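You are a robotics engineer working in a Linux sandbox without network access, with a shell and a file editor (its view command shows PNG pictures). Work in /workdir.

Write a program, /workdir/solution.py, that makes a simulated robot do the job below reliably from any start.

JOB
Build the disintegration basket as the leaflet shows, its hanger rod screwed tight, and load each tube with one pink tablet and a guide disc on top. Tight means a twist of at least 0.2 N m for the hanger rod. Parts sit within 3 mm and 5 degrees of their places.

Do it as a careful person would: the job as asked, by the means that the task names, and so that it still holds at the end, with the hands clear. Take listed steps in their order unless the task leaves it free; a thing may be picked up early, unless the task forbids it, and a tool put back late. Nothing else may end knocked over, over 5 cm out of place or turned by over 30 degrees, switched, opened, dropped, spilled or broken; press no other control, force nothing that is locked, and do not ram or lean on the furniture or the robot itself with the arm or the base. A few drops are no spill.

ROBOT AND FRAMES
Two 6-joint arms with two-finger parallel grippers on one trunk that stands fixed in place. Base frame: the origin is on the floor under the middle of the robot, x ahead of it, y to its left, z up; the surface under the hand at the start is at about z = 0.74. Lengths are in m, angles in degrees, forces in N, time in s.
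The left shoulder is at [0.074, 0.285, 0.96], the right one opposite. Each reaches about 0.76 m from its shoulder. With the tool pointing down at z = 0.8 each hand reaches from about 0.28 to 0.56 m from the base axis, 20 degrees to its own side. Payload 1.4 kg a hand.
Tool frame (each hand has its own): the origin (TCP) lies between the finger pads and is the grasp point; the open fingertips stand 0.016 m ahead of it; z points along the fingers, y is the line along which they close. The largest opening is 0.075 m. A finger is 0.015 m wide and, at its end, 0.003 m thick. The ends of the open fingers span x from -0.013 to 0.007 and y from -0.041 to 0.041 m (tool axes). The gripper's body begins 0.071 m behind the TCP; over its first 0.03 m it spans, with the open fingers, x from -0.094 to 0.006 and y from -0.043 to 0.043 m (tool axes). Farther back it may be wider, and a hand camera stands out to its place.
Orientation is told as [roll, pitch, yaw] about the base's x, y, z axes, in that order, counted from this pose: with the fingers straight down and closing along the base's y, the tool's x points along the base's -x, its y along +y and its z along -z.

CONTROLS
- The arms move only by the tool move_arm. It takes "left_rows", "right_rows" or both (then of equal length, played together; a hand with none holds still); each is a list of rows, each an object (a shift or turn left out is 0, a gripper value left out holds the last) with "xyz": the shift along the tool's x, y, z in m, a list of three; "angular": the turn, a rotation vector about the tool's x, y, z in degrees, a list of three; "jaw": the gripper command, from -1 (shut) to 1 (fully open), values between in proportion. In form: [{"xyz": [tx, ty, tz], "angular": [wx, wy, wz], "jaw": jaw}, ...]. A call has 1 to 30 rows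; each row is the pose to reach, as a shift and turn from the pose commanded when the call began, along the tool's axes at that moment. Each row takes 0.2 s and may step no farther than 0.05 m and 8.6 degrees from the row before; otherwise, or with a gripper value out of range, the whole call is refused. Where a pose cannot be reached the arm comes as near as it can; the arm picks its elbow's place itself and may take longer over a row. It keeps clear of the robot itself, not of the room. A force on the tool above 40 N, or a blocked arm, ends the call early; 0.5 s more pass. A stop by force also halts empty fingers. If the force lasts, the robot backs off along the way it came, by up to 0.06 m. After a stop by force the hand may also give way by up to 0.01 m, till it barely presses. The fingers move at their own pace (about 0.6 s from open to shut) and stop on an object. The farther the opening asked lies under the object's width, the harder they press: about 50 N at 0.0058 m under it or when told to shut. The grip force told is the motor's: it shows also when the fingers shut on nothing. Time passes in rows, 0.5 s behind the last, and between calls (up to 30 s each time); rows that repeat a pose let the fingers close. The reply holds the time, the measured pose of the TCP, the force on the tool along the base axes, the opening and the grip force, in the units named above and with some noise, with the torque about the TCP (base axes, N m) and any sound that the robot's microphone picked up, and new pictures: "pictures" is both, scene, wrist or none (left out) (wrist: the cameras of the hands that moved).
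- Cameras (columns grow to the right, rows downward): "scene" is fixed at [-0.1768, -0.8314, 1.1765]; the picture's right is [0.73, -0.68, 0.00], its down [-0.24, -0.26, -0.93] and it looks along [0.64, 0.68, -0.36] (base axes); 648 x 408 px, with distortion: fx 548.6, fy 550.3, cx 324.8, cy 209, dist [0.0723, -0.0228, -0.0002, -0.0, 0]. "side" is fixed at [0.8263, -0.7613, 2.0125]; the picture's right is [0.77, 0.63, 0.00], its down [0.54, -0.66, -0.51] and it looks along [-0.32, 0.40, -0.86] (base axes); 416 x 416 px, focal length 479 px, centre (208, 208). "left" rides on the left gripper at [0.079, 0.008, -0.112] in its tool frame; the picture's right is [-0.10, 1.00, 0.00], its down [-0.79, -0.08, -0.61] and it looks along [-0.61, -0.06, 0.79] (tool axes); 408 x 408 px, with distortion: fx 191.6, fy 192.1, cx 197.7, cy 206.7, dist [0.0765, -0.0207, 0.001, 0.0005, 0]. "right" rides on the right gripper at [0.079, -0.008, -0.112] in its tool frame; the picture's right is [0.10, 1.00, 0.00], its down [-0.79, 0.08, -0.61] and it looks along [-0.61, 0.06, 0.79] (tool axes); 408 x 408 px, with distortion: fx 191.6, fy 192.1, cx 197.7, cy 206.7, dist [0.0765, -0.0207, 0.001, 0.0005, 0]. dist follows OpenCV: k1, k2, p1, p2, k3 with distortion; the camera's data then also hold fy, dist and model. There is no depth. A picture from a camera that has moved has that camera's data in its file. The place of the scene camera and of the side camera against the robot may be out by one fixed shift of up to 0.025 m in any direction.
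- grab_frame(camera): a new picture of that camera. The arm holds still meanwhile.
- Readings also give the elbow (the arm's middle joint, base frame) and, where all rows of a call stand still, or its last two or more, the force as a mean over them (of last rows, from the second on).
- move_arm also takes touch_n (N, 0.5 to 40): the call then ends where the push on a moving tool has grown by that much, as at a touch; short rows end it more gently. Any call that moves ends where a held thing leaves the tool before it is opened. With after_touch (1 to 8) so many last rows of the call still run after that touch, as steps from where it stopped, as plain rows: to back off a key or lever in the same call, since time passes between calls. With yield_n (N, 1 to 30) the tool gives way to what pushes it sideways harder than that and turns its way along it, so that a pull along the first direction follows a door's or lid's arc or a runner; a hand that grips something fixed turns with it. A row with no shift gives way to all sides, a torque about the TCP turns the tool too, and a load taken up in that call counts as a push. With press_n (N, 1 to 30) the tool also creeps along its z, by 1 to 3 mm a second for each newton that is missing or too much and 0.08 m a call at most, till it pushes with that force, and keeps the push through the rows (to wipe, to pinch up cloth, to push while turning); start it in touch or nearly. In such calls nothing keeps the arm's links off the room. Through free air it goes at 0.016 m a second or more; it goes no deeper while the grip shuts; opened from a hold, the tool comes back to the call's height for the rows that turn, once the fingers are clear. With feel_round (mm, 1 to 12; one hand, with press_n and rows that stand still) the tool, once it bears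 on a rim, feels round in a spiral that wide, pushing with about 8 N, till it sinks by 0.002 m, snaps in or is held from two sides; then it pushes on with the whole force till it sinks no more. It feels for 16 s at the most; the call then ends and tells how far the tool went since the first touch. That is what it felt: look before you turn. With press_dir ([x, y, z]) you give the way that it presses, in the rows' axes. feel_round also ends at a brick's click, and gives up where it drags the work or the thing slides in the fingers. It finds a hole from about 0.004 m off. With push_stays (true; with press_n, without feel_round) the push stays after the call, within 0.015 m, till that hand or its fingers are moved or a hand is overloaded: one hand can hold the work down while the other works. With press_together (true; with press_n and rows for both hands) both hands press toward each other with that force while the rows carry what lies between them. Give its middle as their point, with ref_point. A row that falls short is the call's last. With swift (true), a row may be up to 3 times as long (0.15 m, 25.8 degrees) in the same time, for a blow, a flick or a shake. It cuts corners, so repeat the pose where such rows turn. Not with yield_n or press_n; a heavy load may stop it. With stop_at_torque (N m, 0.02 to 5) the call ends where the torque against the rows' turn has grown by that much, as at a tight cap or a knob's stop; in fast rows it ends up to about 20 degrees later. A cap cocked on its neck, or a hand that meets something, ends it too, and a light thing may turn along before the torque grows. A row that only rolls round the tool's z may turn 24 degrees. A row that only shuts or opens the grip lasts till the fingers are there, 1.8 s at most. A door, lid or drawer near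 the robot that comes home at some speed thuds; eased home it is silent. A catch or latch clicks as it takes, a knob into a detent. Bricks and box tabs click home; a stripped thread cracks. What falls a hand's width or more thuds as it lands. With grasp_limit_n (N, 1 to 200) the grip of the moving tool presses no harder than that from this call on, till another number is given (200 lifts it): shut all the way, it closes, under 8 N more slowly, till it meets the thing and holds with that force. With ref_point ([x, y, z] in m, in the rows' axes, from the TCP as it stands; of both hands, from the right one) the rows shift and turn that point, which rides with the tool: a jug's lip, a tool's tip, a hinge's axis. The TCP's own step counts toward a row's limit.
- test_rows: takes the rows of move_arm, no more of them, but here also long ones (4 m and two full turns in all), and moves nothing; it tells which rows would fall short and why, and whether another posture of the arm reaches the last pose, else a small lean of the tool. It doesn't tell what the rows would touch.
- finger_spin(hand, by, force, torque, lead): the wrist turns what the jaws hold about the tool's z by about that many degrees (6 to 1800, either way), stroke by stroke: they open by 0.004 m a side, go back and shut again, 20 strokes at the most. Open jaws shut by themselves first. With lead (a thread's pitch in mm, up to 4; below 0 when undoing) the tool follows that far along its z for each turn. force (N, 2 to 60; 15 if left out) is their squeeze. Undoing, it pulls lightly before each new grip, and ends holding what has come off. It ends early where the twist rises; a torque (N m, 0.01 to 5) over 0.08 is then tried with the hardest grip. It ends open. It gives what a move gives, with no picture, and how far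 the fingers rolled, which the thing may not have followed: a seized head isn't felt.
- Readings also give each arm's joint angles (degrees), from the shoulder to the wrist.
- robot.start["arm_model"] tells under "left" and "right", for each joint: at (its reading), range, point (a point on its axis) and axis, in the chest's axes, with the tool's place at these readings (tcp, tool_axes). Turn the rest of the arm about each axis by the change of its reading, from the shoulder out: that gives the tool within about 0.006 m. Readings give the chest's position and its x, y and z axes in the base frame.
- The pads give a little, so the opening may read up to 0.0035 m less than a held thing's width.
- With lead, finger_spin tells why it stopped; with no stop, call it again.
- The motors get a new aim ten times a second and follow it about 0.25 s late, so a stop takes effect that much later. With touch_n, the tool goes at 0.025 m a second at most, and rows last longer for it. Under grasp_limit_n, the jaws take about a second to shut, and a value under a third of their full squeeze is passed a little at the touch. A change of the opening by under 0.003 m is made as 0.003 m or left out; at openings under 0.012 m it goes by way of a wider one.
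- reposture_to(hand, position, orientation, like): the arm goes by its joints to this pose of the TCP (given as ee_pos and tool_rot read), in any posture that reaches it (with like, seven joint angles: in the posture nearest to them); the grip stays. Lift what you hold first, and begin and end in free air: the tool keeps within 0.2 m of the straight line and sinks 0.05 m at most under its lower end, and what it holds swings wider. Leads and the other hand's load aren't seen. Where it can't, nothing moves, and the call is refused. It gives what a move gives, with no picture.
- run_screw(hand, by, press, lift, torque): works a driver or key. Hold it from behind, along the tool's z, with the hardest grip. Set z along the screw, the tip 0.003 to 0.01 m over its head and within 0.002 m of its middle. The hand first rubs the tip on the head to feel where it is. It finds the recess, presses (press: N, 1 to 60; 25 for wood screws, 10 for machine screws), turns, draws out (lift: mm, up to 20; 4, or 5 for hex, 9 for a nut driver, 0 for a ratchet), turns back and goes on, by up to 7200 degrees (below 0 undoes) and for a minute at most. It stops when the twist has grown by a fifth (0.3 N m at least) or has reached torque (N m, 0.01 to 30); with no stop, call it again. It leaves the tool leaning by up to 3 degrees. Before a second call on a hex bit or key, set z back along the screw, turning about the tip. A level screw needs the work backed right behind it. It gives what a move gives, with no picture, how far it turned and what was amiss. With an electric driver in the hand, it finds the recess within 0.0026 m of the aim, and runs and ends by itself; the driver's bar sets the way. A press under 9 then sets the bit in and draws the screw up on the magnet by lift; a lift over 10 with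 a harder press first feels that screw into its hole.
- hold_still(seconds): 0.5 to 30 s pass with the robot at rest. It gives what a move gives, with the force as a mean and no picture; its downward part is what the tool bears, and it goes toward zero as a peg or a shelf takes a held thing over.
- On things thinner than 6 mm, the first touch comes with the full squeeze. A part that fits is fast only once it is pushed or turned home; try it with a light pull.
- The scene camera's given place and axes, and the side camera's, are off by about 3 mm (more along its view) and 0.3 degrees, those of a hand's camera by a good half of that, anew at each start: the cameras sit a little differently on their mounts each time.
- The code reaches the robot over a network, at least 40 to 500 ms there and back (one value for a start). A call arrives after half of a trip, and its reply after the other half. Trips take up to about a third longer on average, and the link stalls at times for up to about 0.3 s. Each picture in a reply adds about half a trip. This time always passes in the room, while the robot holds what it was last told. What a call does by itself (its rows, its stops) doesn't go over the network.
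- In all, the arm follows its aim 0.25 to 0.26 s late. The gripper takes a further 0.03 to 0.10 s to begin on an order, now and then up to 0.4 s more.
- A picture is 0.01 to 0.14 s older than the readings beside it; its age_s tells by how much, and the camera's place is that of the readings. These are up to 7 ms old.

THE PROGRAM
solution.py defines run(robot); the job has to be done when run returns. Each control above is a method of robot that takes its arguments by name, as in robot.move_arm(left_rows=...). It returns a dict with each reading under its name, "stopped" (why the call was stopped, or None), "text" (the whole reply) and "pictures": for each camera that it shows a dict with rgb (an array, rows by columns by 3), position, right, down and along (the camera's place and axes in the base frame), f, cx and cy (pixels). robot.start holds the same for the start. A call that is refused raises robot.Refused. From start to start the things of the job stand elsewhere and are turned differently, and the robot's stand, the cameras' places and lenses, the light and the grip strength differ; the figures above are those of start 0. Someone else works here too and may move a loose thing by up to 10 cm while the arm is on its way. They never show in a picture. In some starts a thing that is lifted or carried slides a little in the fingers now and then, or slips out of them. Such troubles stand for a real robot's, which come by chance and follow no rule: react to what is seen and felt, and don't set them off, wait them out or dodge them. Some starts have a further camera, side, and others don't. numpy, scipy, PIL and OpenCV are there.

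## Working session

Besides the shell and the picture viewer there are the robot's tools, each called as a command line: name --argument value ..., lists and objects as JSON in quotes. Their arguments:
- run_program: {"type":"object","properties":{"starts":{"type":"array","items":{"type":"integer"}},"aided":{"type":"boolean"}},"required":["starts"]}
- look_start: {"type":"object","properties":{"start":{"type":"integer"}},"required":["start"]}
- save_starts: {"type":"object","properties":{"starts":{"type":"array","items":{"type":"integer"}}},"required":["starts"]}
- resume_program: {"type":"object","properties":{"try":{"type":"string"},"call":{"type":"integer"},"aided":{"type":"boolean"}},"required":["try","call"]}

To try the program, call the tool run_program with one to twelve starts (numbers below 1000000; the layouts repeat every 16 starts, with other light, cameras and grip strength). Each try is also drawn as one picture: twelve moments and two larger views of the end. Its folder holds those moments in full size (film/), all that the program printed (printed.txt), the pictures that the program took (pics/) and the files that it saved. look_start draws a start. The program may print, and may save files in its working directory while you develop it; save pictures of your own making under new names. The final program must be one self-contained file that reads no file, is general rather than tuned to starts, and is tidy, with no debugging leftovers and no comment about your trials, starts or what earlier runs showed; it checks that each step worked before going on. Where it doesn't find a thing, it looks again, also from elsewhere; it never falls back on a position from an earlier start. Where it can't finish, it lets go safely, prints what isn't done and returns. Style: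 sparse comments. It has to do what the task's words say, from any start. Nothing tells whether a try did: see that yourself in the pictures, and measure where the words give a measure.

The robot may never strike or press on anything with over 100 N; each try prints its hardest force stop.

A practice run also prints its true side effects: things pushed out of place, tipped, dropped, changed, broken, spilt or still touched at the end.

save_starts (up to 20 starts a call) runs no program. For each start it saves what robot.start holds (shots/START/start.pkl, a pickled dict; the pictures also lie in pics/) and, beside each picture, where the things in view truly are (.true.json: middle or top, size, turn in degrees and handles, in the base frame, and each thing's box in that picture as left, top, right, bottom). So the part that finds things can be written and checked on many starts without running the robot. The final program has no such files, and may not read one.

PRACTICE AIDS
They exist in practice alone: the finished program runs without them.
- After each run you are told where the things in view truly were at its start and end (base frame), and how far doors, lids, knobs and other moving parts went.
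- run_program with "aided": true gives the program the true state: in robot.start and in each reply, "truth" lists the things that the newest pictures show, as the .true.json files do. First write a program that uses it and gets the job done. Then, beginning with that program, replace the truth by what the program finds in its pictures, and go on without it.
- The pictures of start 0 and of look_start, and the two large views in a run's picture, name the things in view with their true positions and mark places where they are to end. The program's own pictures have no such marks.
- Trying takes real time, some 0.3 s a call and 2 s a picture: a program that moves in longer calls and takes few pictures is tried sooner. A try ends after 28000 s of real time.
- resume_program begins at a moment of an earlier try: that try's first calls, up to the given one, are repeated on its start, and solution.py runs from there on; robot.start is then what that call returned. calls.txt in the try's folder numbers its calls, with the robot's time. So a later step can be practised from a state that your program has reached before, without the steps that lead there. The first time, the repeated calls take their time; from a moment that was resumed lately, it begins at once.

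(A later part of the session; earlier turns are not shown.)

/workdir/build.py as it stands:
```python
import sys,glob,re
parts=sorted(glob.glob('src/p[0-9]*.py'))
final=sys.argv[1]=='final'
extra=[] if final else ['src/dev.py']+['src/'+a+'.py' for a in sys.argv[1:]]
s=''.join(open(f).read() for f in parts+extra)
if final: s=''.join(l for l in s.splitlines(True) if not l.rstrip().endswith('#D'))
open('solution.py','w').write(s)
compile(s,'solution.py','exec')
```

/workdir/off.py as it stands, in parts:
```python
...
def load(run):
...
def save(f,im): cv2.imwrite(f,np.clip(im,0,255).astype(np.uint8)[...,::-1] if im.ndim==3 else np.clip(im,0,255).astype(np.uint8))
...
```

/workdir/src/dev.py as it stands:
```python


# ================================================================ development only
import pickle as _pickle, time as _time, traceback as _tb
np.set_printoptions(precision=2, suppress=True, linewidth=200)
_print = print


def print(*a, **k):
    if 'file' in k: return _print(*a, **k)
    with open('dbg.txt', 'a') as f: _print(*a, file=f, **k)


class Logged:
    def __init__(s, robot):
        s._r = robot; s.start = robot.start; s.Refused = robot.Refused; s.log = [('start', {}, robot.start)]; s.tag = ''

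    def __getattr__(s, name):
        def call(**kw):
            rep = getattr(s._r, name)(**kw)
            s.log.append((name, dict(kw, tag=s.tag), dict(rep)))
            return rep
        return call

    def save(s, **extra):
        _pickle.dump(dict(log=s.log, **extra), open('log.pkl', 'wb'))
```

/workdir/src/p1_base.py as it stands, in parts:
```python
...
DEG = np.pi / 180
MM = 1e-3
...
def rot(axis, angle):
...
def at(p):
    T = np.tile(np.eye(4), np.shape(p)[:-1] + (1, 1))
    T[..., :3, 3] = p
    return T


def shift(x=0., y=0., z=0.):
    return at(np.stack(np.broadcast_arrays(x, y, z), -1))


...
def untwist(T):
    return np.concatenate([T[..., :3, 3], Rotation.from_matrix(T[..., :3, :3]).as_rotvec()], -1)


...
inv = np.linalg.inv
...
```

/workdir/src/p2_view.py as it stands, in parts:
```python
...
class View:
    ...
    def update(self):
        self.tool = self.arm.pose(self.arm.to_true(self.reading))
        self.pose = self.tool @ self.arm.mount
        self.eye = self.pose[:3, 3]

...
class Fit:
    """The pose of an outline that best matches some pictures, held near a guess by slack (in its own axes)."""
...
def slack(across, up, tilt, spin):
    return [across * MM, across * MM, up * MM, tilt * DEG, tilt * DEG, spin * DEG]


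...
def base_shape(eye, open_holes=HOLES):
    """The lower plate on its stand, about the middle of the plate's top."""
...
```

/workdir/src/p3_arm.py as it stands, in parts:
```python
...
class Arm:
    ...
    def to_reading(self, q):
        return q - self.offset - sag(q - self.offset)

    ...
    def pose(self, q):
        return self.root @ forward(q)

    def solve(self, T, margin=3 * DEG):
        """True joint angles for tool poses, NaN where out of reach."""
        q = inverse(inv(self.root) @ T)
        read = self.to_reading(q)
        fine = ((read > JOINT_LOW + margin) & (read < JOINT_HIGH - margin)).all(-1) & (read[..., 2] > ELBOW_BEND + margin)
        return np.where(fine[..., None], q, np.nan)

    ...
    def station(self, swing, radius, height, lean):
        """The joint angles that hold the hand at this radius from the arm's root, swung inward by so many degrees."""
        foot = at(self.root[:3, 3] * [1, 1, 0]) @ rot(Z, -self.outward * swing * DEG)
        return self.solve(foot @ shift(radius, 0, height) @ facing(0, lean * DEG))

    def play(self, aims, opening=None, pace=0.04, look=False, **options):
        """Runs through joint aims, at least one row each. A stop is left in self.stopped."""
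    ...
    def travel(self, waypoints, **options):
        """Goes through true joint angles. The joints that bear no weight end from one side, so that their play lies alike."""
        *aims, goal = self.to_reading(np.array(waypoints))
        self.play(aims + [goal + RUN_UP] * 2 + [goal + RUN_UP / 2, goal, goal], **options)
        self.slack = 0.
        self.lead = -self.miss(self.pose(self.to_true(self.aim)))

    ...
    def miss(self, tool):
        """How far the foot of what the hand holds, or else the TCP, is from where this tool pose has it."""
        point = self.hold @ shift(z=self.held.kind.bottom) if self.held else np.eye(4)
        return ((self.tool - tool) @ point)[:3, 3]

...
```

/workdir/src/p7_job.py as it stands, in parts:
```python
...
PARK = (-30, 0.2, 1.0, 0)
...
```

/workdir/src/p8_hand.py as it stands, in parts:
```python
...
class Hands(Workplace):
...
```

```bash
cd /workdir; ls runs/012_start33 runs/012_start33/pics | head -40; ls runs/012_start33/pics | tail -12; tail -40 runs/012_start33/dbg.txt; cat mont.py up.py sub.py
```

```text
runs/012_start33:
calls.txt
dbg.txt
film
film.png
log.pkl
pics
printed.txt
s0.pkl
s1.pkl
s2.pkl
solution.py

runs/012_start33/pics:
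000_left.json
000_left.png
000_right.json
000_right.png
000_scene.json
000_scene.png
000_side.json
000_side.png
004_left.json
004_left.png
005_left.json
005_left.png
007_left.json
007_left.png
008_left.json
008_left.png
010_left.json
010_left.png
011_left.json
011_left.png
013_left.json
013_left.png
016_right.json
016_right.png
017_right.json
017_right.png
293_left.json
293_left.png
299_left.json
299_left.png
303_left.json
303_left.png
312_left.json
312_left.png
318_left.json
318_left.png
322_left.json
322_left.png
   creep  [ 0.47 -0.67  0.5 ] lead [ 1.97 -0.18  1.19] rot [ 0.02  0.31 -0.16] 0.07 
   creep  [-0.05  0.25  0.03] lead [1.33 0.74 0.68] rot [ 0.1   0.31 -0.08] 0.06 
  load 0.42 30 [ 0.25 -0.24 -0.32] [ 0.17  0.02 -0.16]
  base 0.7 82 [-0.04 -0.23  0.65] [-0.04  0.09  0.04] 0.06
   creep T [-0.61  0.21  1.7 ] lead [1.38 0.49 0.66] rot [-0.22  0.25 -0.09] 0.05 
   creep T [-0.04 -0.51  2.07] lead [1.38 0.49 0.66] rot [-0.29  0.25 -0.07] 0.06 
   creep T [-0.34 -0.08  2.37] lead [1.38 0.49 0.66] rot [-0.21  0.25 -0.05] 0.0 
   creep  [-1.06 -0.06 -4.65] lead [1.38 0.49 0.66] rot [ 0.47  0.51 -0.15] 0.24 
DUMP s1.pkl 252
  go left 3 -0.002 [307. 173. 805.] [-27.  -0. 151.  -0.   2.   2.]
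  sight top plate 0.93 185 [ 0.47 -0.29 -0.4 ]
   creep  [ 0.27 -0.1   1.6 ] lead [-1.52  0.52 -0.06] rot [ 0.08 -0.28  0.09] 0.0 
   creep  [-1.   -0.25  0.16] lead [-1.79  0.62 -1.66] rot [ 0.07 -0.14  0.04] 0.0 
   creep  [-0.77 -0.27 -0.96] lead [-0.8   0.87 -1.82] rot [ 0.13 -0.04  0.02] 0.12 
   creep  [-0.   -0.47 -0.5 ] lead [-0.03  1.14 -0.86] rot [ 0.15 -0.16 -0.08] 0.26 
   creep T [-0.44 -0.15 -0.11] lead [-0.02  1.61 -0.36] rot [ 0.15 -0.16 -0.01] 0.2 
  sight top plate 0.83 298 [ 0.65 -0.28 -1.05]
  width 0.0248 22.1
   creep  [-4.84  1.99 -2.95] lead [-0.02  1.61 -0.36] rot [ 0.48  0.61 -0.35] 0.3 
  go left 3 -0.002 [439.  -8. 888.] [-39.  32.  86.  33.   1.   1.]
  load 0.78 125 [ 1.02  0.04 -0.73] [-0.    0.36 -0.02]
  base 0.7 71 [ 0.32 -0.1   0.49] [ 0.07  0.23 -0.01] 0.0
   creep  [-2.12  0.32  0.29] lead [ 0.24 -2.85  2.44] rot [ 0.57  0.58 -0.09] 0.0 
   creep  [-0.48 -1.09  0.33] lead [ 2.36 -3.16  2.15] rot [ 0.5   0.51 -0.18] 0.09 
   creep  [ 0.52 -1.78  0.4 ] lead [ 2.84 -2.07  1.82] rot [ 0.44  0.43 -0.1 ] 0.21 
   creep  [-0.66 -0.86 -1.86] lead [ 2.31 -0.3   1.42] rot [ 0.57  0.58 -0.18] 0.19 
   creep  [-0.77 -0.86 -1.95] lead [2.97 0.56 1.42] rot [ 0.56  0.59 -0.26] 0.27 
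   creep  [-0.22  0.52 -2.42] lead [3.95 1.65 1.42] rot [ 0.62  0.67 -0.19] 0.3 
   creep  [-0.18  0.48 -2.23] lead [4.17 1.13 1.42] rot [ 0.56  0.59 -0.19] 0.3 
   creep  [ 0.26  0.12 -1.64] lead [4.45 0.37 1.42] rot [ 0.56  0.59 -0.18] 0.29 
  load 0.8 128 [-0.06  0.03  0.  ] [-0.09 -0.18 -0.14]
  base 0.7 71 [ 0.56 -0.18  0.73] [0.   0.1  0.04] 0.29
   creep T [ 1.94 -1.3   2.24] lead [4.19 0.25 1.42] rot [ 0.2   0.2  -0.06] 0.28 
   creep T [ 1.63 -0.53  2.45] lead [4.19 0.25 1.42] rot [ 0.19  0.2  -0.08] 0.3 
   creep T [ 2.03 -0.81  2.55] lead [4.19 0.25 1.42] rot [ 0.19  0.21 -0.18] 0.3 
   creep T [ 2.41 -1.07  4.02] lead [4.19 0.25 1.42] rot [ 0.12  0.13 -0.14] 0.26 
   creep T [ 2.76 -1.4   5.98] lead [4.19 0.25 1.42] rot [-0.01 -0.02 -0.16] 0.28 
   creep  [ 1.07 -1.23 -3.55] lead [4.19 0.25 1.42] rot [ 0.32  0.37 -0.01] 0.3 
lid 0.1708542713567839 [  2.58  -1.31   1.45  31.25 -14.26  -9.83]
DUMP s2.pkl 280
import sys
from PIL import Image, ImageDraw
# mont.py dst scale cols crop(l,t,r,b|-) files...
dst,s,cols,crop=sys.argv[1],float(sys.argv[2]),int(sys.argv[3]),sys.argv[4]
ims=[]
for f in sys.argv[5:]:
    im=Image.open(f).convert('RGB')
    if crop!='-': im=im.crop(tuple(map(int,crop.split(','))))
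    im=im.resize((int(im.width*s),int(im.height*s)),Image.BICUBIC)
    ImageDraw.Draw(im).text((3,3),f.split('/')[-1],fill=(255,255,0))
    ims.append(im)
w=max(i.width for i in ims);h=max(i.height for i in ims)
W=Image.new('RGB',(w*cols,h*((len(ims)+cols-1)//cols)))
for k,im in enumerate(ims): W.paste(im,((k%cols)*w,(k//cols)*h))
W.save(dst)
import sys
from PIL import Image
# up.py src dst scale [l t r b]
src,dst,s=sys.argv[1],sys.argv[2],float(sys.argv[3])
im=Image.open(src).convert('RGB')
if len(sys.argv)>4: im=im.crop(tuple(int(a) for a in sys.argv[4:8]))
im.resize((int(im.width*s),int(im.height*s)),Image.BICUBIC).save(dst)
def sub(f,a,b):
    f=f if '/' in f else __import__('glob').glob(f'/workdir/src/{f}*.py')[0]
    s=open(f).read();assert s.count(a)>=1,(f,a);open(f,'w').write(s.replace(a,b))
def between(f,a,b,new):
    f=f if '/' in f else __import__('glob').glob(f'/workdir/src/{f}*.py')[0]
    s=open(f).read();i=s.index(a);j=s.index(b,i) if b else len(s);open(f,'w').write(s[:i]+new+s[j:])
```

```bash
cd /workdir; d=runs/012_start33/pics; python3 mont.py v/a.png 1.8 2 - $d/303_left.png $d/312_left.png $d/318_left.png $d/322_left.png; cat runs/012_start33/printed.txt | tail -30; ls runs/012_start33/film
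```

```text
00_0s.png
01_23s.png
02_46s.png
03_75s.png
04_121s.png
05_155s.png
06_185s.png
07_231s.png
08_287s.png
09_355s.png
10_439s.png
11_519s.png
```

View /workdir/v/a.png

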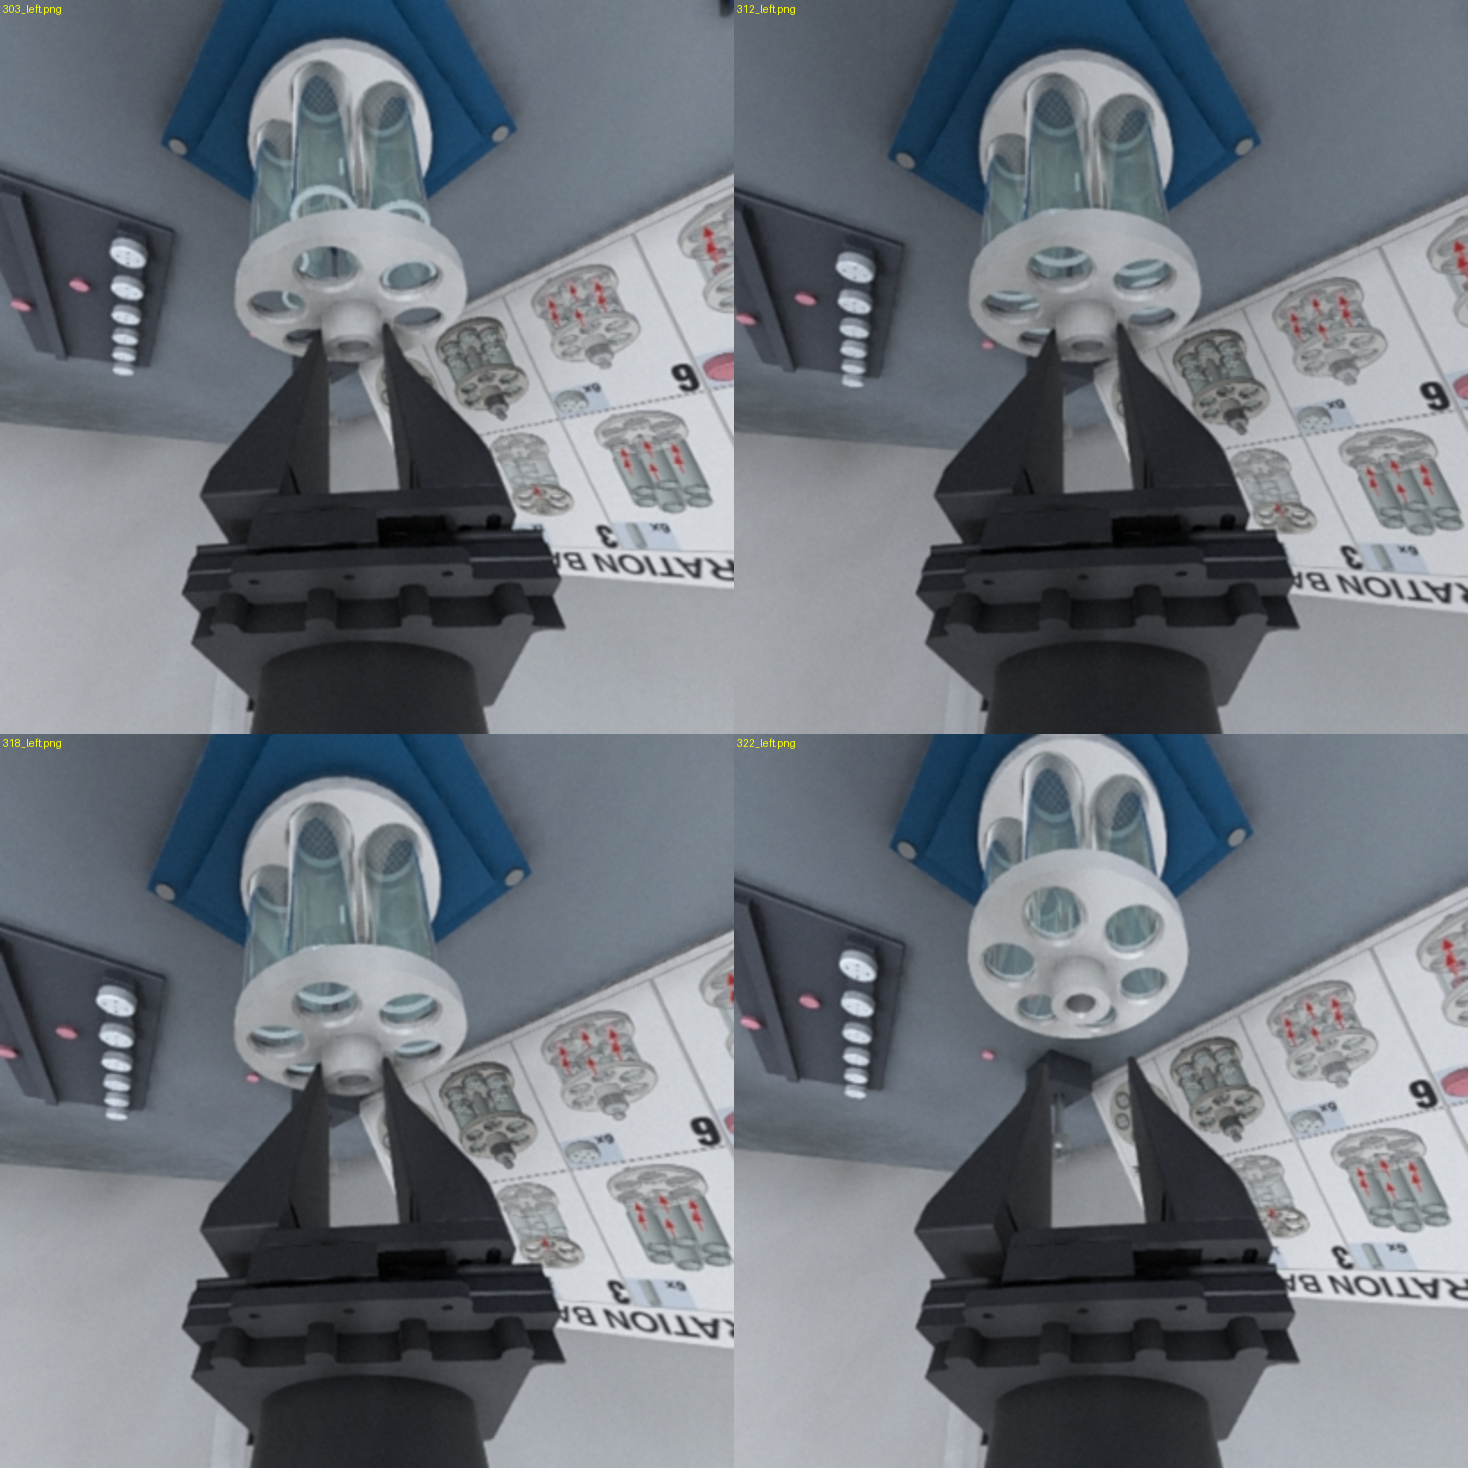

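View /workdir/runs/012_start33/film.png

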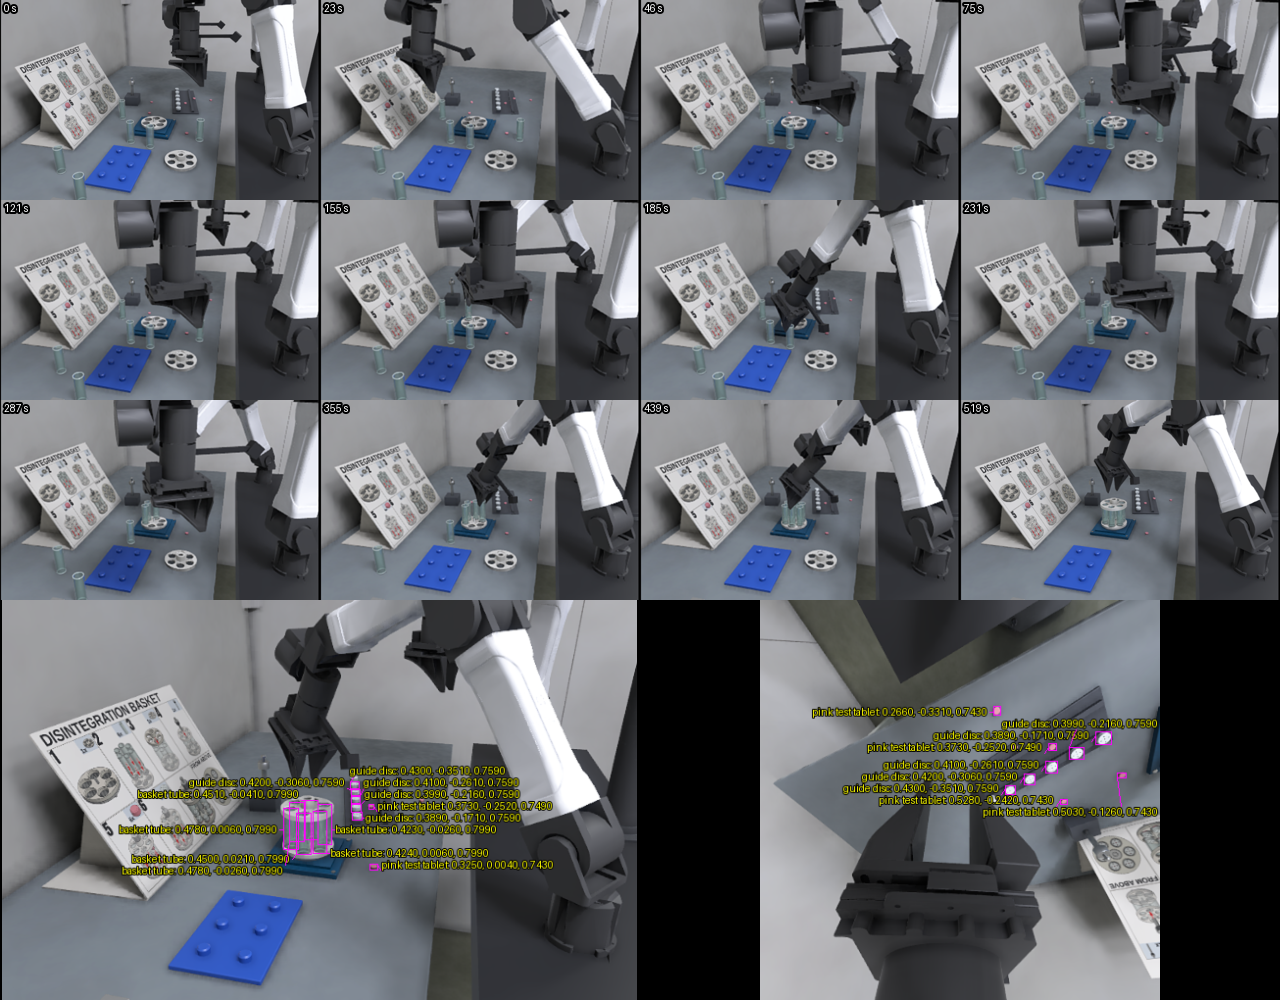

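```bash
cd /workdir; cat > t20.py <<'E'
exec(open('off.py').read())
import pickle
arms,V,d=load('012_start33')
class Stub: 
    def __setstate__(s,st): s.__dict__.update(st)
class U(pickle.Unpickler):
    def find_class(s,m,n):
        try: return super().find_class(m,n)
        except Exception: return globals().get(n,Stub)
st=U(open('runs/012_start33/s2.pkl','rb')).load()
for a,s in zip(arms,st['arms']): a.root,a.offset,a.mount,a.bench_colour=s['root'],s['offset'],s['mount'],s['bench_colour']
for v in V: v.update()
B=st['base'];print(B)
for v in V[-4:]:
    print(v.tag,v.i)
    fb=Fit([v],lambda e:base_shape(e,[]),B,slack(2,2,.3,.3));print(' base',fb.quality,fb.count,untwist(inv(B)@fb.pose)*1e3)
    best=[]
    for z in np.arange(68,100,2):
        f=Fit([v],lid_shape,B@shift(z=z*MM),slack(3,3,2,3));best.append((f.quality,z,f))
    q,z,f=max(best,key=lambda t:t[0]);u=untwist(inv(fb.pose)@f.pose);print(' lid',q,z,u[:3]*1e3,u[3:]/DEG)
print([ (t['name'],t['centre'],t.get('size')) for t in d['log'][-1][2].get('truth',[])])
print(d['log'][-1][2]['text'])
E
python3 t20.py
```

```text
[[ 1.    0.    0.    0.44]
 [-0.    1.    0.   -0.01]
 [ 0.    0.    1.    0.77]
 [ 0.    0.    0.    1.  ]]
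gate 262
 base 0.696078431372549 71 [ 0.32 -0.1   0.49  1.18  4.08 -0.24]
 lid 0.7777777777777778 96 [-1.9   3.54 99.14] [ 0.5   0.25 -0.06]
low 271
 base 0.696078431372549 71 [ 0.56 -0.18  0.73  0.09  1.77  0.7 ]
 lid 0.7901234567901234 84 [ 0.94  0.15 83.22] [ 0.54  0.46 -0.07]
in 277
 base 0.6470588235294118 66 [ 0.05 -0.3  -0.22  1.2   4.01 -1.18]
 lid 0.7962962962962963 84 [ 2.97 -1.4  79.46] [0.36 0.78 0.13]
out 280
 base 0.6129032258064516 57 [-0.05 -0.73  0.55  1.21  3.79 -2.06]
 lid 0.845771144278607 74 [-0.39  0.64 75.6 ] [-0.13 -0.16  0.  ]
[('basket tube', [0.45, 0.021, 0.799], [0.026, 0.026, 0.078]), ('pink test tablet', [0.325, 0.004, 0.743], [0.012, 0.012, 0.006]), ('guide disc', [0.389, -0.171, 0.759], [0.021, 0.021, 0.01]), ('basket tube', [0.478, 0.006, 0.799], [0.026, 0.026, 0.078]), ('pink test tablet', [0.528, -0.242, 0.743], [0.012, 0.012, 0.006]), ('guide disc', [0.399, -0.216, 0.759], [0.021, 0.021, 0.01]), ('basket tube', [0.451, -0.041, 0.799], [0.026, 0.026, 0.078]), ('pink test tablet', [0.503, -0.126, 0.743], [0.012, 0.012, 0.006]), ('guide disc', [0.41, -0.261, 0.759], [0.021, 0.021, 0.01]), ('basket tube', [0.423, -0.026, 0.799], [0.026, 0.026, 0.078]), ('pink test tablet', [0.373, -0.252, 0.749], [0.012, 0.012, 0.006]), ('guide disc', [0.42, -0.306, 0.759], [0.021, 0.021, 0.01]), ('basket tube', [0.478, -0.026, 0.799], [0.026, 0.026, 0.078]), ('guide disc', [0.43, -0.351, 0.759], [0.021, 0.021, 0.01]), ('basket tube', [0.424, 0.006, 0.799], [0.026, 0.026, 0.078]), ('pink test tablet', [0.343, -0.318, 0.749], [0.012, 0.012, 0.006])]
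taken
```

```bash
cd /workdir; cat > src/x_3.py <<'E'


def hop(arm, tool, rise, run, pace):
    goal = arm.to_reading(arm.solve(at(arm.lead) @ tool, -2 * DEG))
    top = arm.to_reading(arm.solve(shift(z=rise) @ at(arm.lead) @ tool, -2 * DEG))
    way = np.where([0, 1, 1, 1, 0, 0], np.sign(top - goal), 1)
    top = goal + way * np.maximum(abs(top - goal), run * DEG)
    arm.play([top, top, (top + goal) / 2, goal + (top - goal) / 6, goal, goal], pace=pace)
    return (top - goal) / DEG


def run(robot):
    robot = Logged(robot)
    w = Hands(robot)
    rnd = np.random.default_rng(1)
    try:
        for arm in w.arms:
            arm.travel([arm.station(*PARK)], opening=0)
        arm = w.arms[0]
        for st in ((0, .3, .93, 0), (10, .42, .93, 10), (10, .5, .95, 30), (-10, .6, .95, 50)):
            for rise, rn in ((.012, 0), (.012, 1.), (.02, 1.3)):
                T0 = arm.pose(arm.station(*st))
                arm.travel([arm.solve(shift(z=.025) @ T0)])
                print('station', st, rise, rn)
                for trial in range(2):
                    T = at([*rnd.uniform(-.002, .002, 2), 0]) @ T0
                    R = rot(Z, -arm.reading[0])[:3, :3]
                    for k in range(4):
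                        d = hop(arm, T, rise, rn, .012)
                        m = arm.miss(T)
                        print('   hop', R @ m * 1e3, 'lead', R @ arm.lead * 1e3, 'dq', (arm.reading - arm.aim) / DEG, 'rot', untwist(arm.tool @ inv(T))[3:] / DEG, round(arm.slack / DEG, 2), d if k == 0 and trial == 0 else '')
                        arm.lead -= m
                    arm.lead += m
                for h in (3, 6, 9):
                    path = arm.to_reading(arm.solve(shift(z=-h * MM) @ at(arm.lead) @ T))
                    arm.play([path, path])
                    print('   down', R @ arm.miss(shift(z=-h * MM) @ T) * 1e3)
    except Exception:
        _tb.print_exc(file=__import__('sys').stdout)
    robot.save()
E
python3 build.py x_3
```

```text
(no output)
```

run_program --starts '[33]' --aided true

```text
start 33: the program ran to its end; ended at 306 s after 146 calls; force stops 0; side effects: none; picture: runs/013_start33/film.png
truly, at the start (base frame, m): basket tube middle [0.637, 0.297, 0.779], turned 123.0 degrees; pink test tablet middle [0.325, 0.004, 0.743], turned 130.0 degrees; guide disc middle [0.389, -0.171, 0.759], turned -77.0 degrees; basket tube middle [0.428, 0.116, 0.779], turned 140.0 degrees; pink test tablet middle [0.528, -0.242, 0.743], turned 159.0 degrees; guide disc middle [0.399, -0.216, 0.759], turned -77.0 degrees; basket tube middle [0.596, -0.061, 0.779], turned 158.0 degrees; pink test tablet middle [0.503, -0.126, 0.743], turned 41.0 degrees; guide disc middle [0.41, -0.261, 0.759], turned -77.0 degrees; basket tube middle [0.52, 0.389, 0.779], turned 62.0 degrees; pink test tablet middle [0.373, -0.252, 0.749], turned -6.0 degrees; guide disc middle [0.42, -0.306, 0.759], turned -77.0 degrees; basket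 tube middle [0.276, 0.033, 0.779], turned -45.0 degrees; pink test tablet middle [0.266, -0.331, 0.743], turned -142.0 degrees; guide disc middle [0.43, -0.351, 0.759], turned -77.0 degrees; basket tube middle [0.5, 0.103, 0.779], turned -65.0 degrees
truly, at the end (base frame, m): basket tube middle [0.637, 0.297, 0.779], turned 123.0 degrees; pink test tablet middle [0.325, 0.004, 0.743], turned 130.0 degrees; guide disc middle [0.389, -0.171, 0.759], turned -77.0 degrees; basket tube middle [0.428, 0.116, 0.779], turned 140.0 degrees; pink test tablet middle [0.528, -0.242, 0.743], turned 159.0 degrees; guide disc middle [0.399, -0.216, 0.759], turned -77.0 degrees; basket tube middle [0.596, -0.061, 0.779], turned 158.0 degrees; pink test tablet middle [0.503, -0.126, 0.743], turned 41.0 degrees; guide disc middle [0.41, -0.261, 0.759], turned -77.0 degrees; basket tube middle [0.52, 0.389, 0.779], turned 62.0 degrees; pink test tablet middle [0.373, -0.252, 0.749], turned -6.0 degrees; guide disc middle [0.42, -0.306, 0.759], turned -77.0 degrees; basket tube middle [0.276, 0.033, 0.779], turned -45.0 degrees; pink test tablet middle [0.266, -0.331, 0.743], turned -142.0 degrees; guide disc middle [0.43, -0.351, 0.759], turned -77.0 degrees; basket tube middle [0.5, 0.103, 0.779], turned -65.0 degrees
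```

```bash
cd /workdir; cat runs/013_start33/dbg.txt
```

```text
station (0, 0.3, 0.93, 0) 0.012 0
   hop [ 0.69 -0.68  2.25] lead [ 0.52 -1.1  -0.06] dq [ 0.26 -0.32 -0.16  0.18  0.1   0.06] rot [-0.1  -0.3   0.07] 0.13 [ 0.   -0.38 -2.26  2.64  0.    0.  ]
   hop [ 0.18 -0.6  -0.25] lead [-0.17 -0.43 -2.31] dq [ 0.15 -0.28 -0.16  0.14  0.1   0.05] rot [-0.1  -0.3  -0.03] 0.13 
   hop [-1.01 -0.57 -0.34] lead [-0.34  0.18 -2.06] dq [ 0.08 -0.21 -0.12  0.33  0.1  -0.02] rot [-0.1  -0.   -0.07] 0.17 
   hop [ 0.59 -0.59  1.35] lead [ 0.67  0.75 -1.72] dq [ 0.07 -0.4  -0.23  0.33  0.1  -0.13] rot [-0.1  -0.3  -0.05] 0.25 
   hop [-0.54 -0.55 -1.54] lead [ 0.67  0.74 -1.72] dq [ 0.01 -0.17  0.2   0.07  0.1  -0.09] rot [-0.1   0.1  -0.09] 0.19 
   hop [ 0.46 -0.51  0.16] lead [ 1.22  1.3  -0.18] dq [-0.02 -0.17  0.15  0.02  0.1  -0.12] rot [-0.1  -0.   -0.15] 0.25 
   hop [ 0.67 -0.37  1.35] lead [ 0.75  1.81 -0.34] dq [-0.04 -0.08 -0.29  0.36  0.1  -0.14] rot [-0.1 -0.  -0.2] 0.3 
   hop [-0.02  0.94 -0.84] lead [ 0.08  2.17 -1.69] dq [ 0.12 -0.05 -0.13  0.18  0.1   0.02] rot [-0.1 -0.  -0.2] 0.3 
   down [-0.24  0.87 -0.34]
   down [-0.35  0.89  0.06]
   down [0.23 0.88 0.96]
station (0, 0.3, 0.93, 0) 0.012 1.0
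   hop [ 0.3  -0.99  5.77] lead [ 0.51 -1.91  2.75] dq [ 0.17 -0.52 -0.09  0.2   0.1   0.37] rot [-0.1 -0.4 -0.2] 0.0 [ 1.   -1.   -2.29  2.65  1.    1.  ]
   hop [ 0.36 -1.54 -0.85] lead [ 0.22 -0.92 -3.02] dq [ 0.15 -0.23 -0.23  0.26  0.3   0.25] rot [-0.3  -0.2  -0.24] 0.14 
   hop [-1.12 -0.24 -0.13] lead [-0.14  0.62 -2.18] dq [ 0.26 -0.47  0.11  0.16  0.3   0.26] rot [-0.3 -0.2 -0.3] 0.3 
   hop [-0.11  0.45  0.06] lead [ 0.98  0.87 -2.05] dq [ 0.32 -0.59  0.23  0.06  0.31  0.42] rot [-0.3 -0.3 -0.4] 0.3 
   hop [0.82 0.59 0.23] lead [ 0.98  0.87 -2.05] dq [ 0.16 -0.39 -0.06  0.15  0.2   0.16] rot [-0.2  -0.29 -0.13] 0.13 
   hop [-0.68  0.4  -0.56] lead [ 0.16  0.28 -2.28] dq [ 0.18 -0.24 -0.08  0.32  0.3   0.38] rot [-0.3   0.   -0.25] 0.05 
   hop [0.82 0.88 0.23] lead [ 0.84 -0.13 -1.72] dq [ 0.23 -0.26 -0.14  0.2   0.1   0.33] rot [-0.1  -0.2  -0.13] 0.03 
   hop [ 0.01 -0.53  0.34] lead [ 0.01 -1.01 -1.94] dq [ 0.1  -0.45  0.    0.05  0.1   0.3 ] rot [-0.1 -0.4 -0.2] 0.0 
   down [ 0.49 -0.54  1.04]
   down [ 0.07 -0.64  0.84]
   down [ 0.36 -0.64  1.03]
station (0, 0.3, 0.93, 0) 0.02 1.3
   hop [-0.45 -0.5   3.66] lead [ 0.52 -0.5   1.45] dq [ 0.2  -0.47  0.08  0.19  0.4   0.1 ] rot [-0.4 -0.2  0.1] 0.0 [ 1.3  -1.3  -3.87  4.42  1.3   1.3 ]
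   hop [ 0.43  0.08 -0.16] lead [ 0.97  0.   -2.21] dq [ 0.31 -0.28 -0.12  0.3   0.3   0.41] rot [-0.3  -0.1  -0.29] 0.19 
   hop [ 0.52 -0.23 -0.36] lead [ 0.54 -0.07 -2.05] dq [ 0.4  -0.25 -0.09  0.15  0.4   0.4 ] rot [-0.4  -0.2  -0.27] 0.27 
   hop [-0.78 -0.05  0.27] lead [ 0.02  0.16 -1.69] dq [ 0.22 -0.61  0.28 -0.07  0.3   0.22] rot [-0.3  -0.4  -0.12] 0.12 
   hop [-0.09 -1.23  1.05] lead [ 0.02  0.16 -1.69] dq [ 0.15 -0.49 -0.05  0.15  0.2  -0.05] rot [-0.2 -0.4 -0.1] 0.3 
   hop [-0.28  0.27 -0.26] lead [ 0.11  1.38 -2.74] dq [ 0.19 -0.36 -0.13  0.3   0.2   0.09] rot [-0.2 -0.2 -0.2] 0.3 
   hop [-0.48  0.03  0.24] lead [ 0.39  1.11 -2.48] dq [ 0.19 -0.38 -0.15  0.43  0.3   0.19] rot [-0.3  -0.1  -0.25] 0.25 
   hop [-0.29 -0.39 -1.06] lead [ 0.87  1.08 -2.72] dq [ 0.02 -0.49  0.23  0.06  0.4   0.02] rot [-0.4  -0.2  -0.08] 0.08 
   down [ 1.   -0.37  0.43]
   down [ 0.08 -0.42 -0.17]
   down [-0.13 -0.38 -0.07]
station (10, 0.42, 0.93, 10) 0.012 0
   hop [-0.26 -1.17 -1.85] lead [-0.56 -1.12 -1.02] dq [ 0.11  0.3  -0.28  0.17  0.34  0.2 ] rot [-0.26  0.24 -0.15] 0.0 [ 0.    0.01 -2.74  2.73  0.    0.  ]
   hop [-0.92 -1.16 -0.54] lead [-0.3   0.04  0.84] dq [ 0.07  0.06  0.22 -0.09  0.31  0.07] rot [-0.26  0.24 -0.17] 0.12 
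   hop [ 0.32 -1.16  2.75] lead [0.62 1.21 1.38] dq [ 0.07 -0.19  0.    0.09  0.3  -0.03] rot [-0.31 -0.05 -0.23] 0.27 
   hop [-0.22 -0.11 -2.55] lead [ 0.31  2.36 -1.37] dq [ 0.08 -0.02  0.31 -0.19  0.32  0.08] rot [-0.28  0.15 -0.35] 0.3 
   hop [-0.33  1.21 -0.25] lead [ 0.32  2.36 -1.37] dq [ 0.18 -0.17  0.02  0.14  0.33  0.17] rot [-0.29  0.05 -0.27] 0.22 
   hop [-0.48  1.19 -0.95] lead [ 0.64  1.15 -1.12] dq [ 0.14 -0.18  0.26  0.02  0.34  0.24] rot [-0.28  0.14 -0.18] 0.02 
   hop [1.35 0.76 1.83] lead [ 1.13 -0.04 -0.17] dq [ 0.22 -0.28 -0.   -0.02  0.34  0.22] rot [-0.34 -0.25 -0.05] 0.0 
   hop [ 0.61  0.24 -0.46] lead [-0.22 -0.8  -2.01] dq [ 0.25  0.09 -0.5   0.3   0.36  0.34] rot [-0.31 -0.05 -0.15] 0.0 
   down [-0.32 -0.42 -2.35]
   down [-0.52 -0.43 -2.45]
   down [ 0.21 -0.44 -1.86]
station (10, 0.42, 0.93, 10) 0.012 1.0
   hop [-0.99 -0.03 -3.34] lead [-0.98 -0.49 -0.9 ] dq [ 0.13  0.45 -0.15  0.09  0.24  0.23] rot [-0.13  0.42 -0.13] 0.0 [ 1.    1.   -2.73  2.73  1.    1.  ]
   hop [-0.32 -0.1   0.95] lead [ 0.   -0.45  2.44] dq [ 0.19  0.24 -0.05  0.09  0.2  -0.01] rot [-0.14  0.32  0.1 ] 0.06 
   hop [-0.68 -0.06 -0.84] lead [ 0.33 -0.36  1.49] dq [ 0.13 -0.04  0.59 -0.36  0.22  0.12] rot [-0.16  0.22 -0.04] 0.01 
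   hop [0.72 0.25 0.83] lead [ 1.01 -0.3   2.32] dq [ 0.08  0.37 -0.24  0.27 -0.   -0.02] rot [0.07 0.39 0.1 ] 0.0 
   hop [ 0.64 -0.01  0.03] lead [ 1.01 -0.3   2.32] dq [ 0.32  0.35 -0.03  0.08  0.37  0.42] rot [-0.22  0.44 -0.33] 0.18 
   hop [0.51 0.39 0.83] lead [ 0.37 -0.28  2.3 ] dq [ 0.13  0.48 -0.43  0.34  0.12  0.12] rot [-0.03  0.4  -0.02] 0.0 
   hop [-0.02 -0.4   0.04] lead [-0.15 -0.67  1.47] dq [ 0.38  0.59 -0.6   0.51  0.48  0.48] rot [-0.3   0.55 -0.37] 0.21 
   hop [-0.01 -0.43 -0.77] lead [-0.12 -0.27  1.43] dq [ 0.4   0.69 -0.6   0.5   0.45  0.3 ] rot [-0.28  0.65 -0.25] 0.28 
   down [-0.72 -0.44 -0.66]
   down [-0.29 -0.46 -0.56]
   down [ 0.   -0.46  0.04]
station (10, 0.42, 0.93, 10) 0.02 1.3
   hop [-0.16  0.61 -4.9 ] lead [-0.99 -1.09 -2.2 ] dq [ 0.37  0.78 -0.63  0.35  0.48  0.47] rot [-0.3   0.56 -0.17] 0.0 [ 1.3   1.3  -4.71  4.6   1.3   1.3 ]
   hop [-1.74 -0.59  0.53] lead [-0.83 -1.7   2.69] dq [0.22 0.2  0.17 0.02 0.26 0.31] rot [-0.12  0.42 -0.13] 0.0 
   hop [ 0.56 -1.   -0.01] lead [ 0.92 -1.12  2.16] dq [ 0.05  0.58 -0.43  0.45  0.13  0.15] rot [ 0.01  0.6  -0.12] 0.0 
   hop [ 0.2  -1.2  -0.41] lead [ 0.35 -0.12  2.17] dq [ 0.14  0.75 -0.61  0.56  0.26  0.34] rot [-0.07  0.72 -0.46] 0.23 
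   hop [ 0.5  -0.68 -0.69] lead [ 0.35 -0.12  2.17] dq [ 0.29  0.82 -0.66  0.53  0.25  0.29] rot [-0.07  0.72 -0.33] 0.3 
   hop [-0.69 -0.76  0.63] lead [-0.14  0.56  2.86] dq [ 0.11  0.63 -0.5   0.56  0.18 -0.08] rot [-0.07  0.72 -0.05] 0.21 
   hop [ 0.42 -0.19  0.61] lead [0.54 1.32 2.23] dq [ 0.17  0.75 -0.82  0.77  0.19 -0.03] rot [-0.07  0.72 -0.13] 0.3 
   hop [0.54 0.24 0.22] lead [0.12 1.51 1.62] dq [ 0.21  0.44 -0.38  0.24  0.2   0.01] rot [-0.14  0.33 -0.13] 0.3 
   down [0.73 0.24 0.72]
   down [0.61 0.24 0.52]
   down [0.36 0.32 0.62]
station (10, 0.5, 0.95, 30) 0.012 0
   hop [ 0.51 -1.3  -0.13] lead [ 0.56 -2.94 -0.49] dq [ 0.26  0.17 -0.41  0.41  0.33  0.4 ] rot [-0.06  0.19 -0.25] 0.0 [ 0.    0.09 -2.87  2.78  0.    0.  ]
   hop [-0.23 -1.31 -0.82] lead [ 0.05 -1.64 -0.36] dq [ 0.12  0.43 -0.73  0.77  0.26  0.28] rot [-0.    0.48 -0.27] 0.02 
   hop [ 0.44 -1.35  1.57] lead [ 0.27 -0.33  0.46] dq [-0.    0.34 -0.88  0.81  0.2   0.17] rot [-0.04  0.28 -0.31] 0.06 
   hop [-0.   -1.58 -1.02] lead [-0.17  1.02 -1.11] dq [ 0.08  0.44 -0.84  0.77  0.24  0.07] rot [-0.11  0.4  -0.4 ] 0.3 
   hop [ 0.58  0.81 -2.11] lead [-0.17  1.02 -1.11] dq [ 0.07  0.69 -1.02  0.8   0.24  0.23] rot [-0.    0.48 -0.29] 0.04 
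   hop [-0.34  0.07 -1.4 ] lead [-0.75  0.21  1.  ] dq [ 0.04  0.7  -0.75  0.62  0.22  0.21] rot [ 0.01  0.58 -0.25] 0.0 
   hop [-0.35 -0.    1.  ] lead [-0.4   0.14  2.39] dq [ 0.14  0.62 -0.84  0.8   0.27  0.29] rot [ 0.01  0.58 -0.34] 0.09 
   hop [-0.   -0.03 -0.1 ] lead [-0.05  0.14  1.39] dq [ 0.17  0.51 -0.62  0.58  0.29  0.32] rot [-0.    0.48 -0.37] 0.12 
   down [-0.14 -0.36 -0.5 ]
   down [-0.61  0.   -1.29]
   down [-0.18 -0.3  -0.9 ]
station (10, 0.5, 0.95, 30) 0.012 1.0
   hop [ 0.44 -1.51 -1.67] lead [ 0.58 -1.11  1.7 ] dq [ 0.28  0.66 -0.49  0.5   0.19  0.16] rot [ 0.03  0.67 -0.23] 0.28 [ 1.    1.   -2.87  2.78  1.    1.  ]
   hop [ 0.35 -0.48  0.93] lead [0.14 0.41 3.38] dq [ 0.36  0.55 -0.46  0.38  0.58  0.31] rot [-0.26  0.52 -0.5 ] 0.3 
   hop [0.27 0.49 0.93] lead [-0.21  0.88  2.45] dq [ 0.18  0.51 -0.58  0.44  0.19  0.15] rot [-0.03  0.38 -0.22] 0.18 
   hop [-0.42  0.25 -0.76] lead [-0.48  0.39  1.51] dq [ 0.19  0.71 -0.82  0.78  0.29  0.16] rot [-0.06  0.69 -0.22] 0.12 
   hop [-0.61  1.69  0.41] lead [-0.48  0.4   1.51] dq [ 0.28  0.35 -0.43  0.44  0.49  0.33] rot [-0.19  0.41 -0.25] 0.0 
   hop [ 0.1  -0.21 -1.7 ] lead [ 0.13 -1.29  1.1 ] dq [ 0.24  0.38 -0.08  0.07  0.42  0.21] rot [-0.19  0.41 -0.15] 0.0 
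   hop [-0.11 -0.66  0.7 ] lead [ 0.03 -1.08  2.8 ] dq [0.1  0.24 0.   0.02 0.2  0.17] rot [-0.04  0.28 -0.15] 0.0 
   hop [ 0.28 -0.9   1.9 ] lead [ 0.14 -0.42  2.1 ] dq [ 0.25  0.22 -0.36  0.3   0.22  0.04] rot [-0.14  0.2  -0.13] 0.23 
   down [ 0.5  -1.14  1.89]
   down [ 0.42 -1.17  1.6 ]
   down [-0.15 -0.89 -0.6 ]
station (10, 0.5, 0.95, 30) 0.02 1.3
   hop [ 1.04 -1.73 -1.62] lead [ 0.56 -2.84  1.5 ] dq [ 0.24  0.62 -0.42  0.27  0.37  0.12] rot [-0.17  0.51 -0.05] 0.0 [ 1.3   1.3  -4.97  4.7   1.3   1.3 ]
   hop [-0.29 -0.95  0.3 ] lead [-0.48 -1.12  3.12] dq [ 0.15  0.65 -0.57  0.49  0.03  0.05] rot [ 0.1   0.56 -0.03] 0.13 
   hop [-0.27 -0.82 -1.  ] lead [-0.19 -0.17  2.81] dq [ 0.31  0.68 -0.43  0.42  0.3   0.18] rot [-0.06  0.69 -0.3 ] 0.3 
   hop [-0.42 -0.65  0.71] lead [0.08 0.65 3.81] dq [ 0.16  0.47 -0.22  0.32  0.23  0.23] rot [ 0.01  0.58 -0.4 ] 0.25 
   hop [ 0.29 -0.18  0.29] lead [0.08 0.65 3.81] dq [ 0.27  0.76 -0.62  0.53  0.28  0.32] rot [ 0.03  0.68 -0.45] 0.3 
   hop [ 0.11 -0.1   0.5 ] lead [-0.22  0.84  3.52] dq [ 0.22  0.47 -0.18  0.08  0.21  0.19] rot [-0.02  0.38 -0.32] 0.27 
   hop [0.2  0.36 0.1 ] lead [-0.32  0.93  3.01] dq [ 0.16  0.52 -0.29  0.13  0.08  0.31] rot [ 0.14  0.35 -0.37] 0.22 
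   hop [ 0.58 -0.08 -0.11] lead [-0.53  0.57  2.91] dq [ 0.14  0.68 -0.51  0.2   0.22  0.2 ] rot [-0.02  0.38 -0.3 ] 0.15 
   down [-0.85 -0.07 -0.38]
   down [ 0.26 -0.08  2.  ]
   down [-0.5  -0.08 -0.49]
station (-10, 0.6, 0.95, 50) 0.012 0
   hop [-0.3  -1.63 -5.16] lead [-0.97 -2.05 -0.39] dq [ 0.1   0.66 -0.3   0.09  0.34  0.45] rot [ 0.04  0.46 -0.45] 0.0 [ 0.   -0.23 -2.34  2.57  0.    0.  ]
   hop [-1.34 -1.1   3.57] lead [-0.67 -0.42  4.77] dq [-0.02  0.13 -0.16  0.38 -0.01  0.24] rot [ 0.13  0.38 -0.24] 0.07 
   hop [ 0.73 -1.19  3.33] lead [0.67 0.68 1.2 ] dq [-0.01 -0.15 -0.14  0.13 -0.07  0.18] rot [ 0.21 -0.11 -0.27] 0.2 
   hop [-0.47 -1.15 -1.55] lead [-0.05  1.87 -2.12] dq [-0.06 -0.08 -0.02  0.15 -0.19  0.09] rot [ 0.18  0.08 -0.26] 0.29 
   hop [0.64 1.15 2.9 ] lead [-0.05  1.87 -2.12] dq [-0.02 -0.13 -0.77  0.65 -0.08  0.18] rot [ 0.23 -0.21 -0.15] 0.08 
   hop [-0.01  1.27 -1.69] lead [-0.69  0.72 -5.02] dq [ 0.04 -0.02 -0.63  0.5  -0.03  0.22] rot [ 0.21 -0.11 -0.09] 0.02 
   hop [ 0.13  1.   -0.49] lead [-0.69 -0.56 -3.33] dq [ 0.14 -0.05 -0.4   0.2   0.04  0.28] rot [ 0.23 -0.21 -0.07] 0.0 
   hop [-0.81 -0.25 -0.87] lead [-0.82 -1.56 -2.84] dq [ 0.11 -0.01 -0.46  0.52  0.02  0.26] rot [ 0.18  0.08 -0.07] 0.0 
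   down [-0.45 -0.92 -0.58]
   down [-0.4  -1.01  0.21]
   down [ 0.08 -0.99  1.2 ]
station (-10, 0.6, 0.95, 50) 0.012 1.0
   hop [ 0.45 -0.64  3.48] lead [-0.29 -1.57 -2.1 ] dq [ 0.02 -0.29 -0.5   0.34 -0.17  0.26] rot [ 0.38 -0.38 -0.02] 0.0 [ 1.   -1.   -2.35  2.58  1.    1.  ]
   hop [-0.3  -2.54 -2.21] lead [-0.73 -0.93 -5.58] dq [ 0.26 -0.09 -0.53  0.47  0.42  0.1 ] rot [-0.17 -0.18 -0.43] 0.3 
   hop [-0.09  0.16 -0.41] lead [-0.44  1.61 -3.37] dq [ 0.2  -0.26 -0.02 -0.07  0.22  0.25] rot [ 0.11 -0.33 -0.42] 0.3 
   hop [ 0.36 -0.08  0.48] lead [-0.35  1.44 -2.96] dq [ 0.16 -0.17 -0.28  0.1   0.34  0.35] rot [ 0.11 -0.33 -0.56] 0.24 
   hop [0.13 2.74 1.5 ] lead [-0.34  1.45 -2.96] dq [ 0.09 -0.18 -0.55  0.48 -0.07  0.18] rot [ 0.23 -0.21  0.03] 0.0 
   hop [ 0.49 -0.78  0.49] lead [-0.47 -1.29 -4.45] dq [ 0.01 -0.39 -0.07 -0.2  -0.08  0.26] rot [ 0.36 -0.59 -0.09] 0.0 
   hop [ 0.23 -0.94 -0.41] lead [-0.96 -0.52 -4.94] dq [ 0.07 -0.16 -0.48  0.19 -0.05  0.36] rot [ 0.38 -0.39 -0.27] 0.16 
   hop [-0.39 -0.21 -1.  ] lead [-1.18  0.42 -4.53] dq [ 0.23 -0.08 -0.52  0.35  0.03  0.27] rot [ 0.23 -0.21 -0.27] 0.3 
   down [-0.34 -0.05  0.8 ]
   down [-0.3  -0.22  0.7 ]
   down [-0.04 -0.19  0.79]
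station (-10, 0.6, 0.95, 50) 0.02 1.3
   hop [-1.36 -2.06  1.1 ] lead [-1.54 -3.37 -2.18] dq [ 0.15  0.01 -0.8   0.83  0.2   0.42] rot [ 0.18  0.08 -0.27] 0.0 [ 1.3  -1.3  -4.03  4.34  1.3   1.3 ]
   hop [ 0.55 -2.68  0.56] lead [-0.18 -1.31 -3.28] dq [ 0.13 -0.17 -0.37  0.19  0.14 -0.04] rot [-0.06 -0.36 -0.17] 0.22 
   hop [-0.25 -0.65 -1.72] lead [-0.73  1.37 -3.84] dq [ 0.18 -0.12 -0.13 -0.    0.26  0.05] rot [-0.09 -0.26 -0.35] 0.3 
   hop [-0.25 -0.24  2.18] lead [-0.48  2.02 -2.12] dq [ 0.14 -0.39 -0.04 -0.02  0.21  0.08] rot [ 0.01 -0.45 -0.38] 0.3 
   hop [0.85 1.62 4.18] lead [-0.48  2.02 -2.12] dq [ 0.34 -0.31 -0.51  0.17  0.35  0.27] rot [ 0.1  -0.64 -0.4 ] 0.3 
   hop [-1.01  1.55 -2.79] lead [-1.33  0.4  -6.3 ] dq [ 0.17 -0.28 -0.11  0.04  0.29  0.23] rot [ 0.05 -0.34 -0.2 ] 0.0 
   hop [ 0.55 -0.66  1.49] lead [-0.32 -1.15 -3.52] dq [ 0.1  -0.25 -0.44  0.24  0.23  0.19] rot [ 0.07 -0.44 -0.2 ] 0.0 
   hop [-0.2  -0.95 -0.6 ] lead [-0.87 -0.49 -5.  ] dq [ 0.15 -0.29 -0.24  0.07  0.33  0.34] rot [ 0.13 -0.43 -0.45] 0.13 
   down [-1.6  -0.88 -2.38]
   down [-0.31 -0.9   0.59]
   down [-0.49 -0.91  0.29]
```

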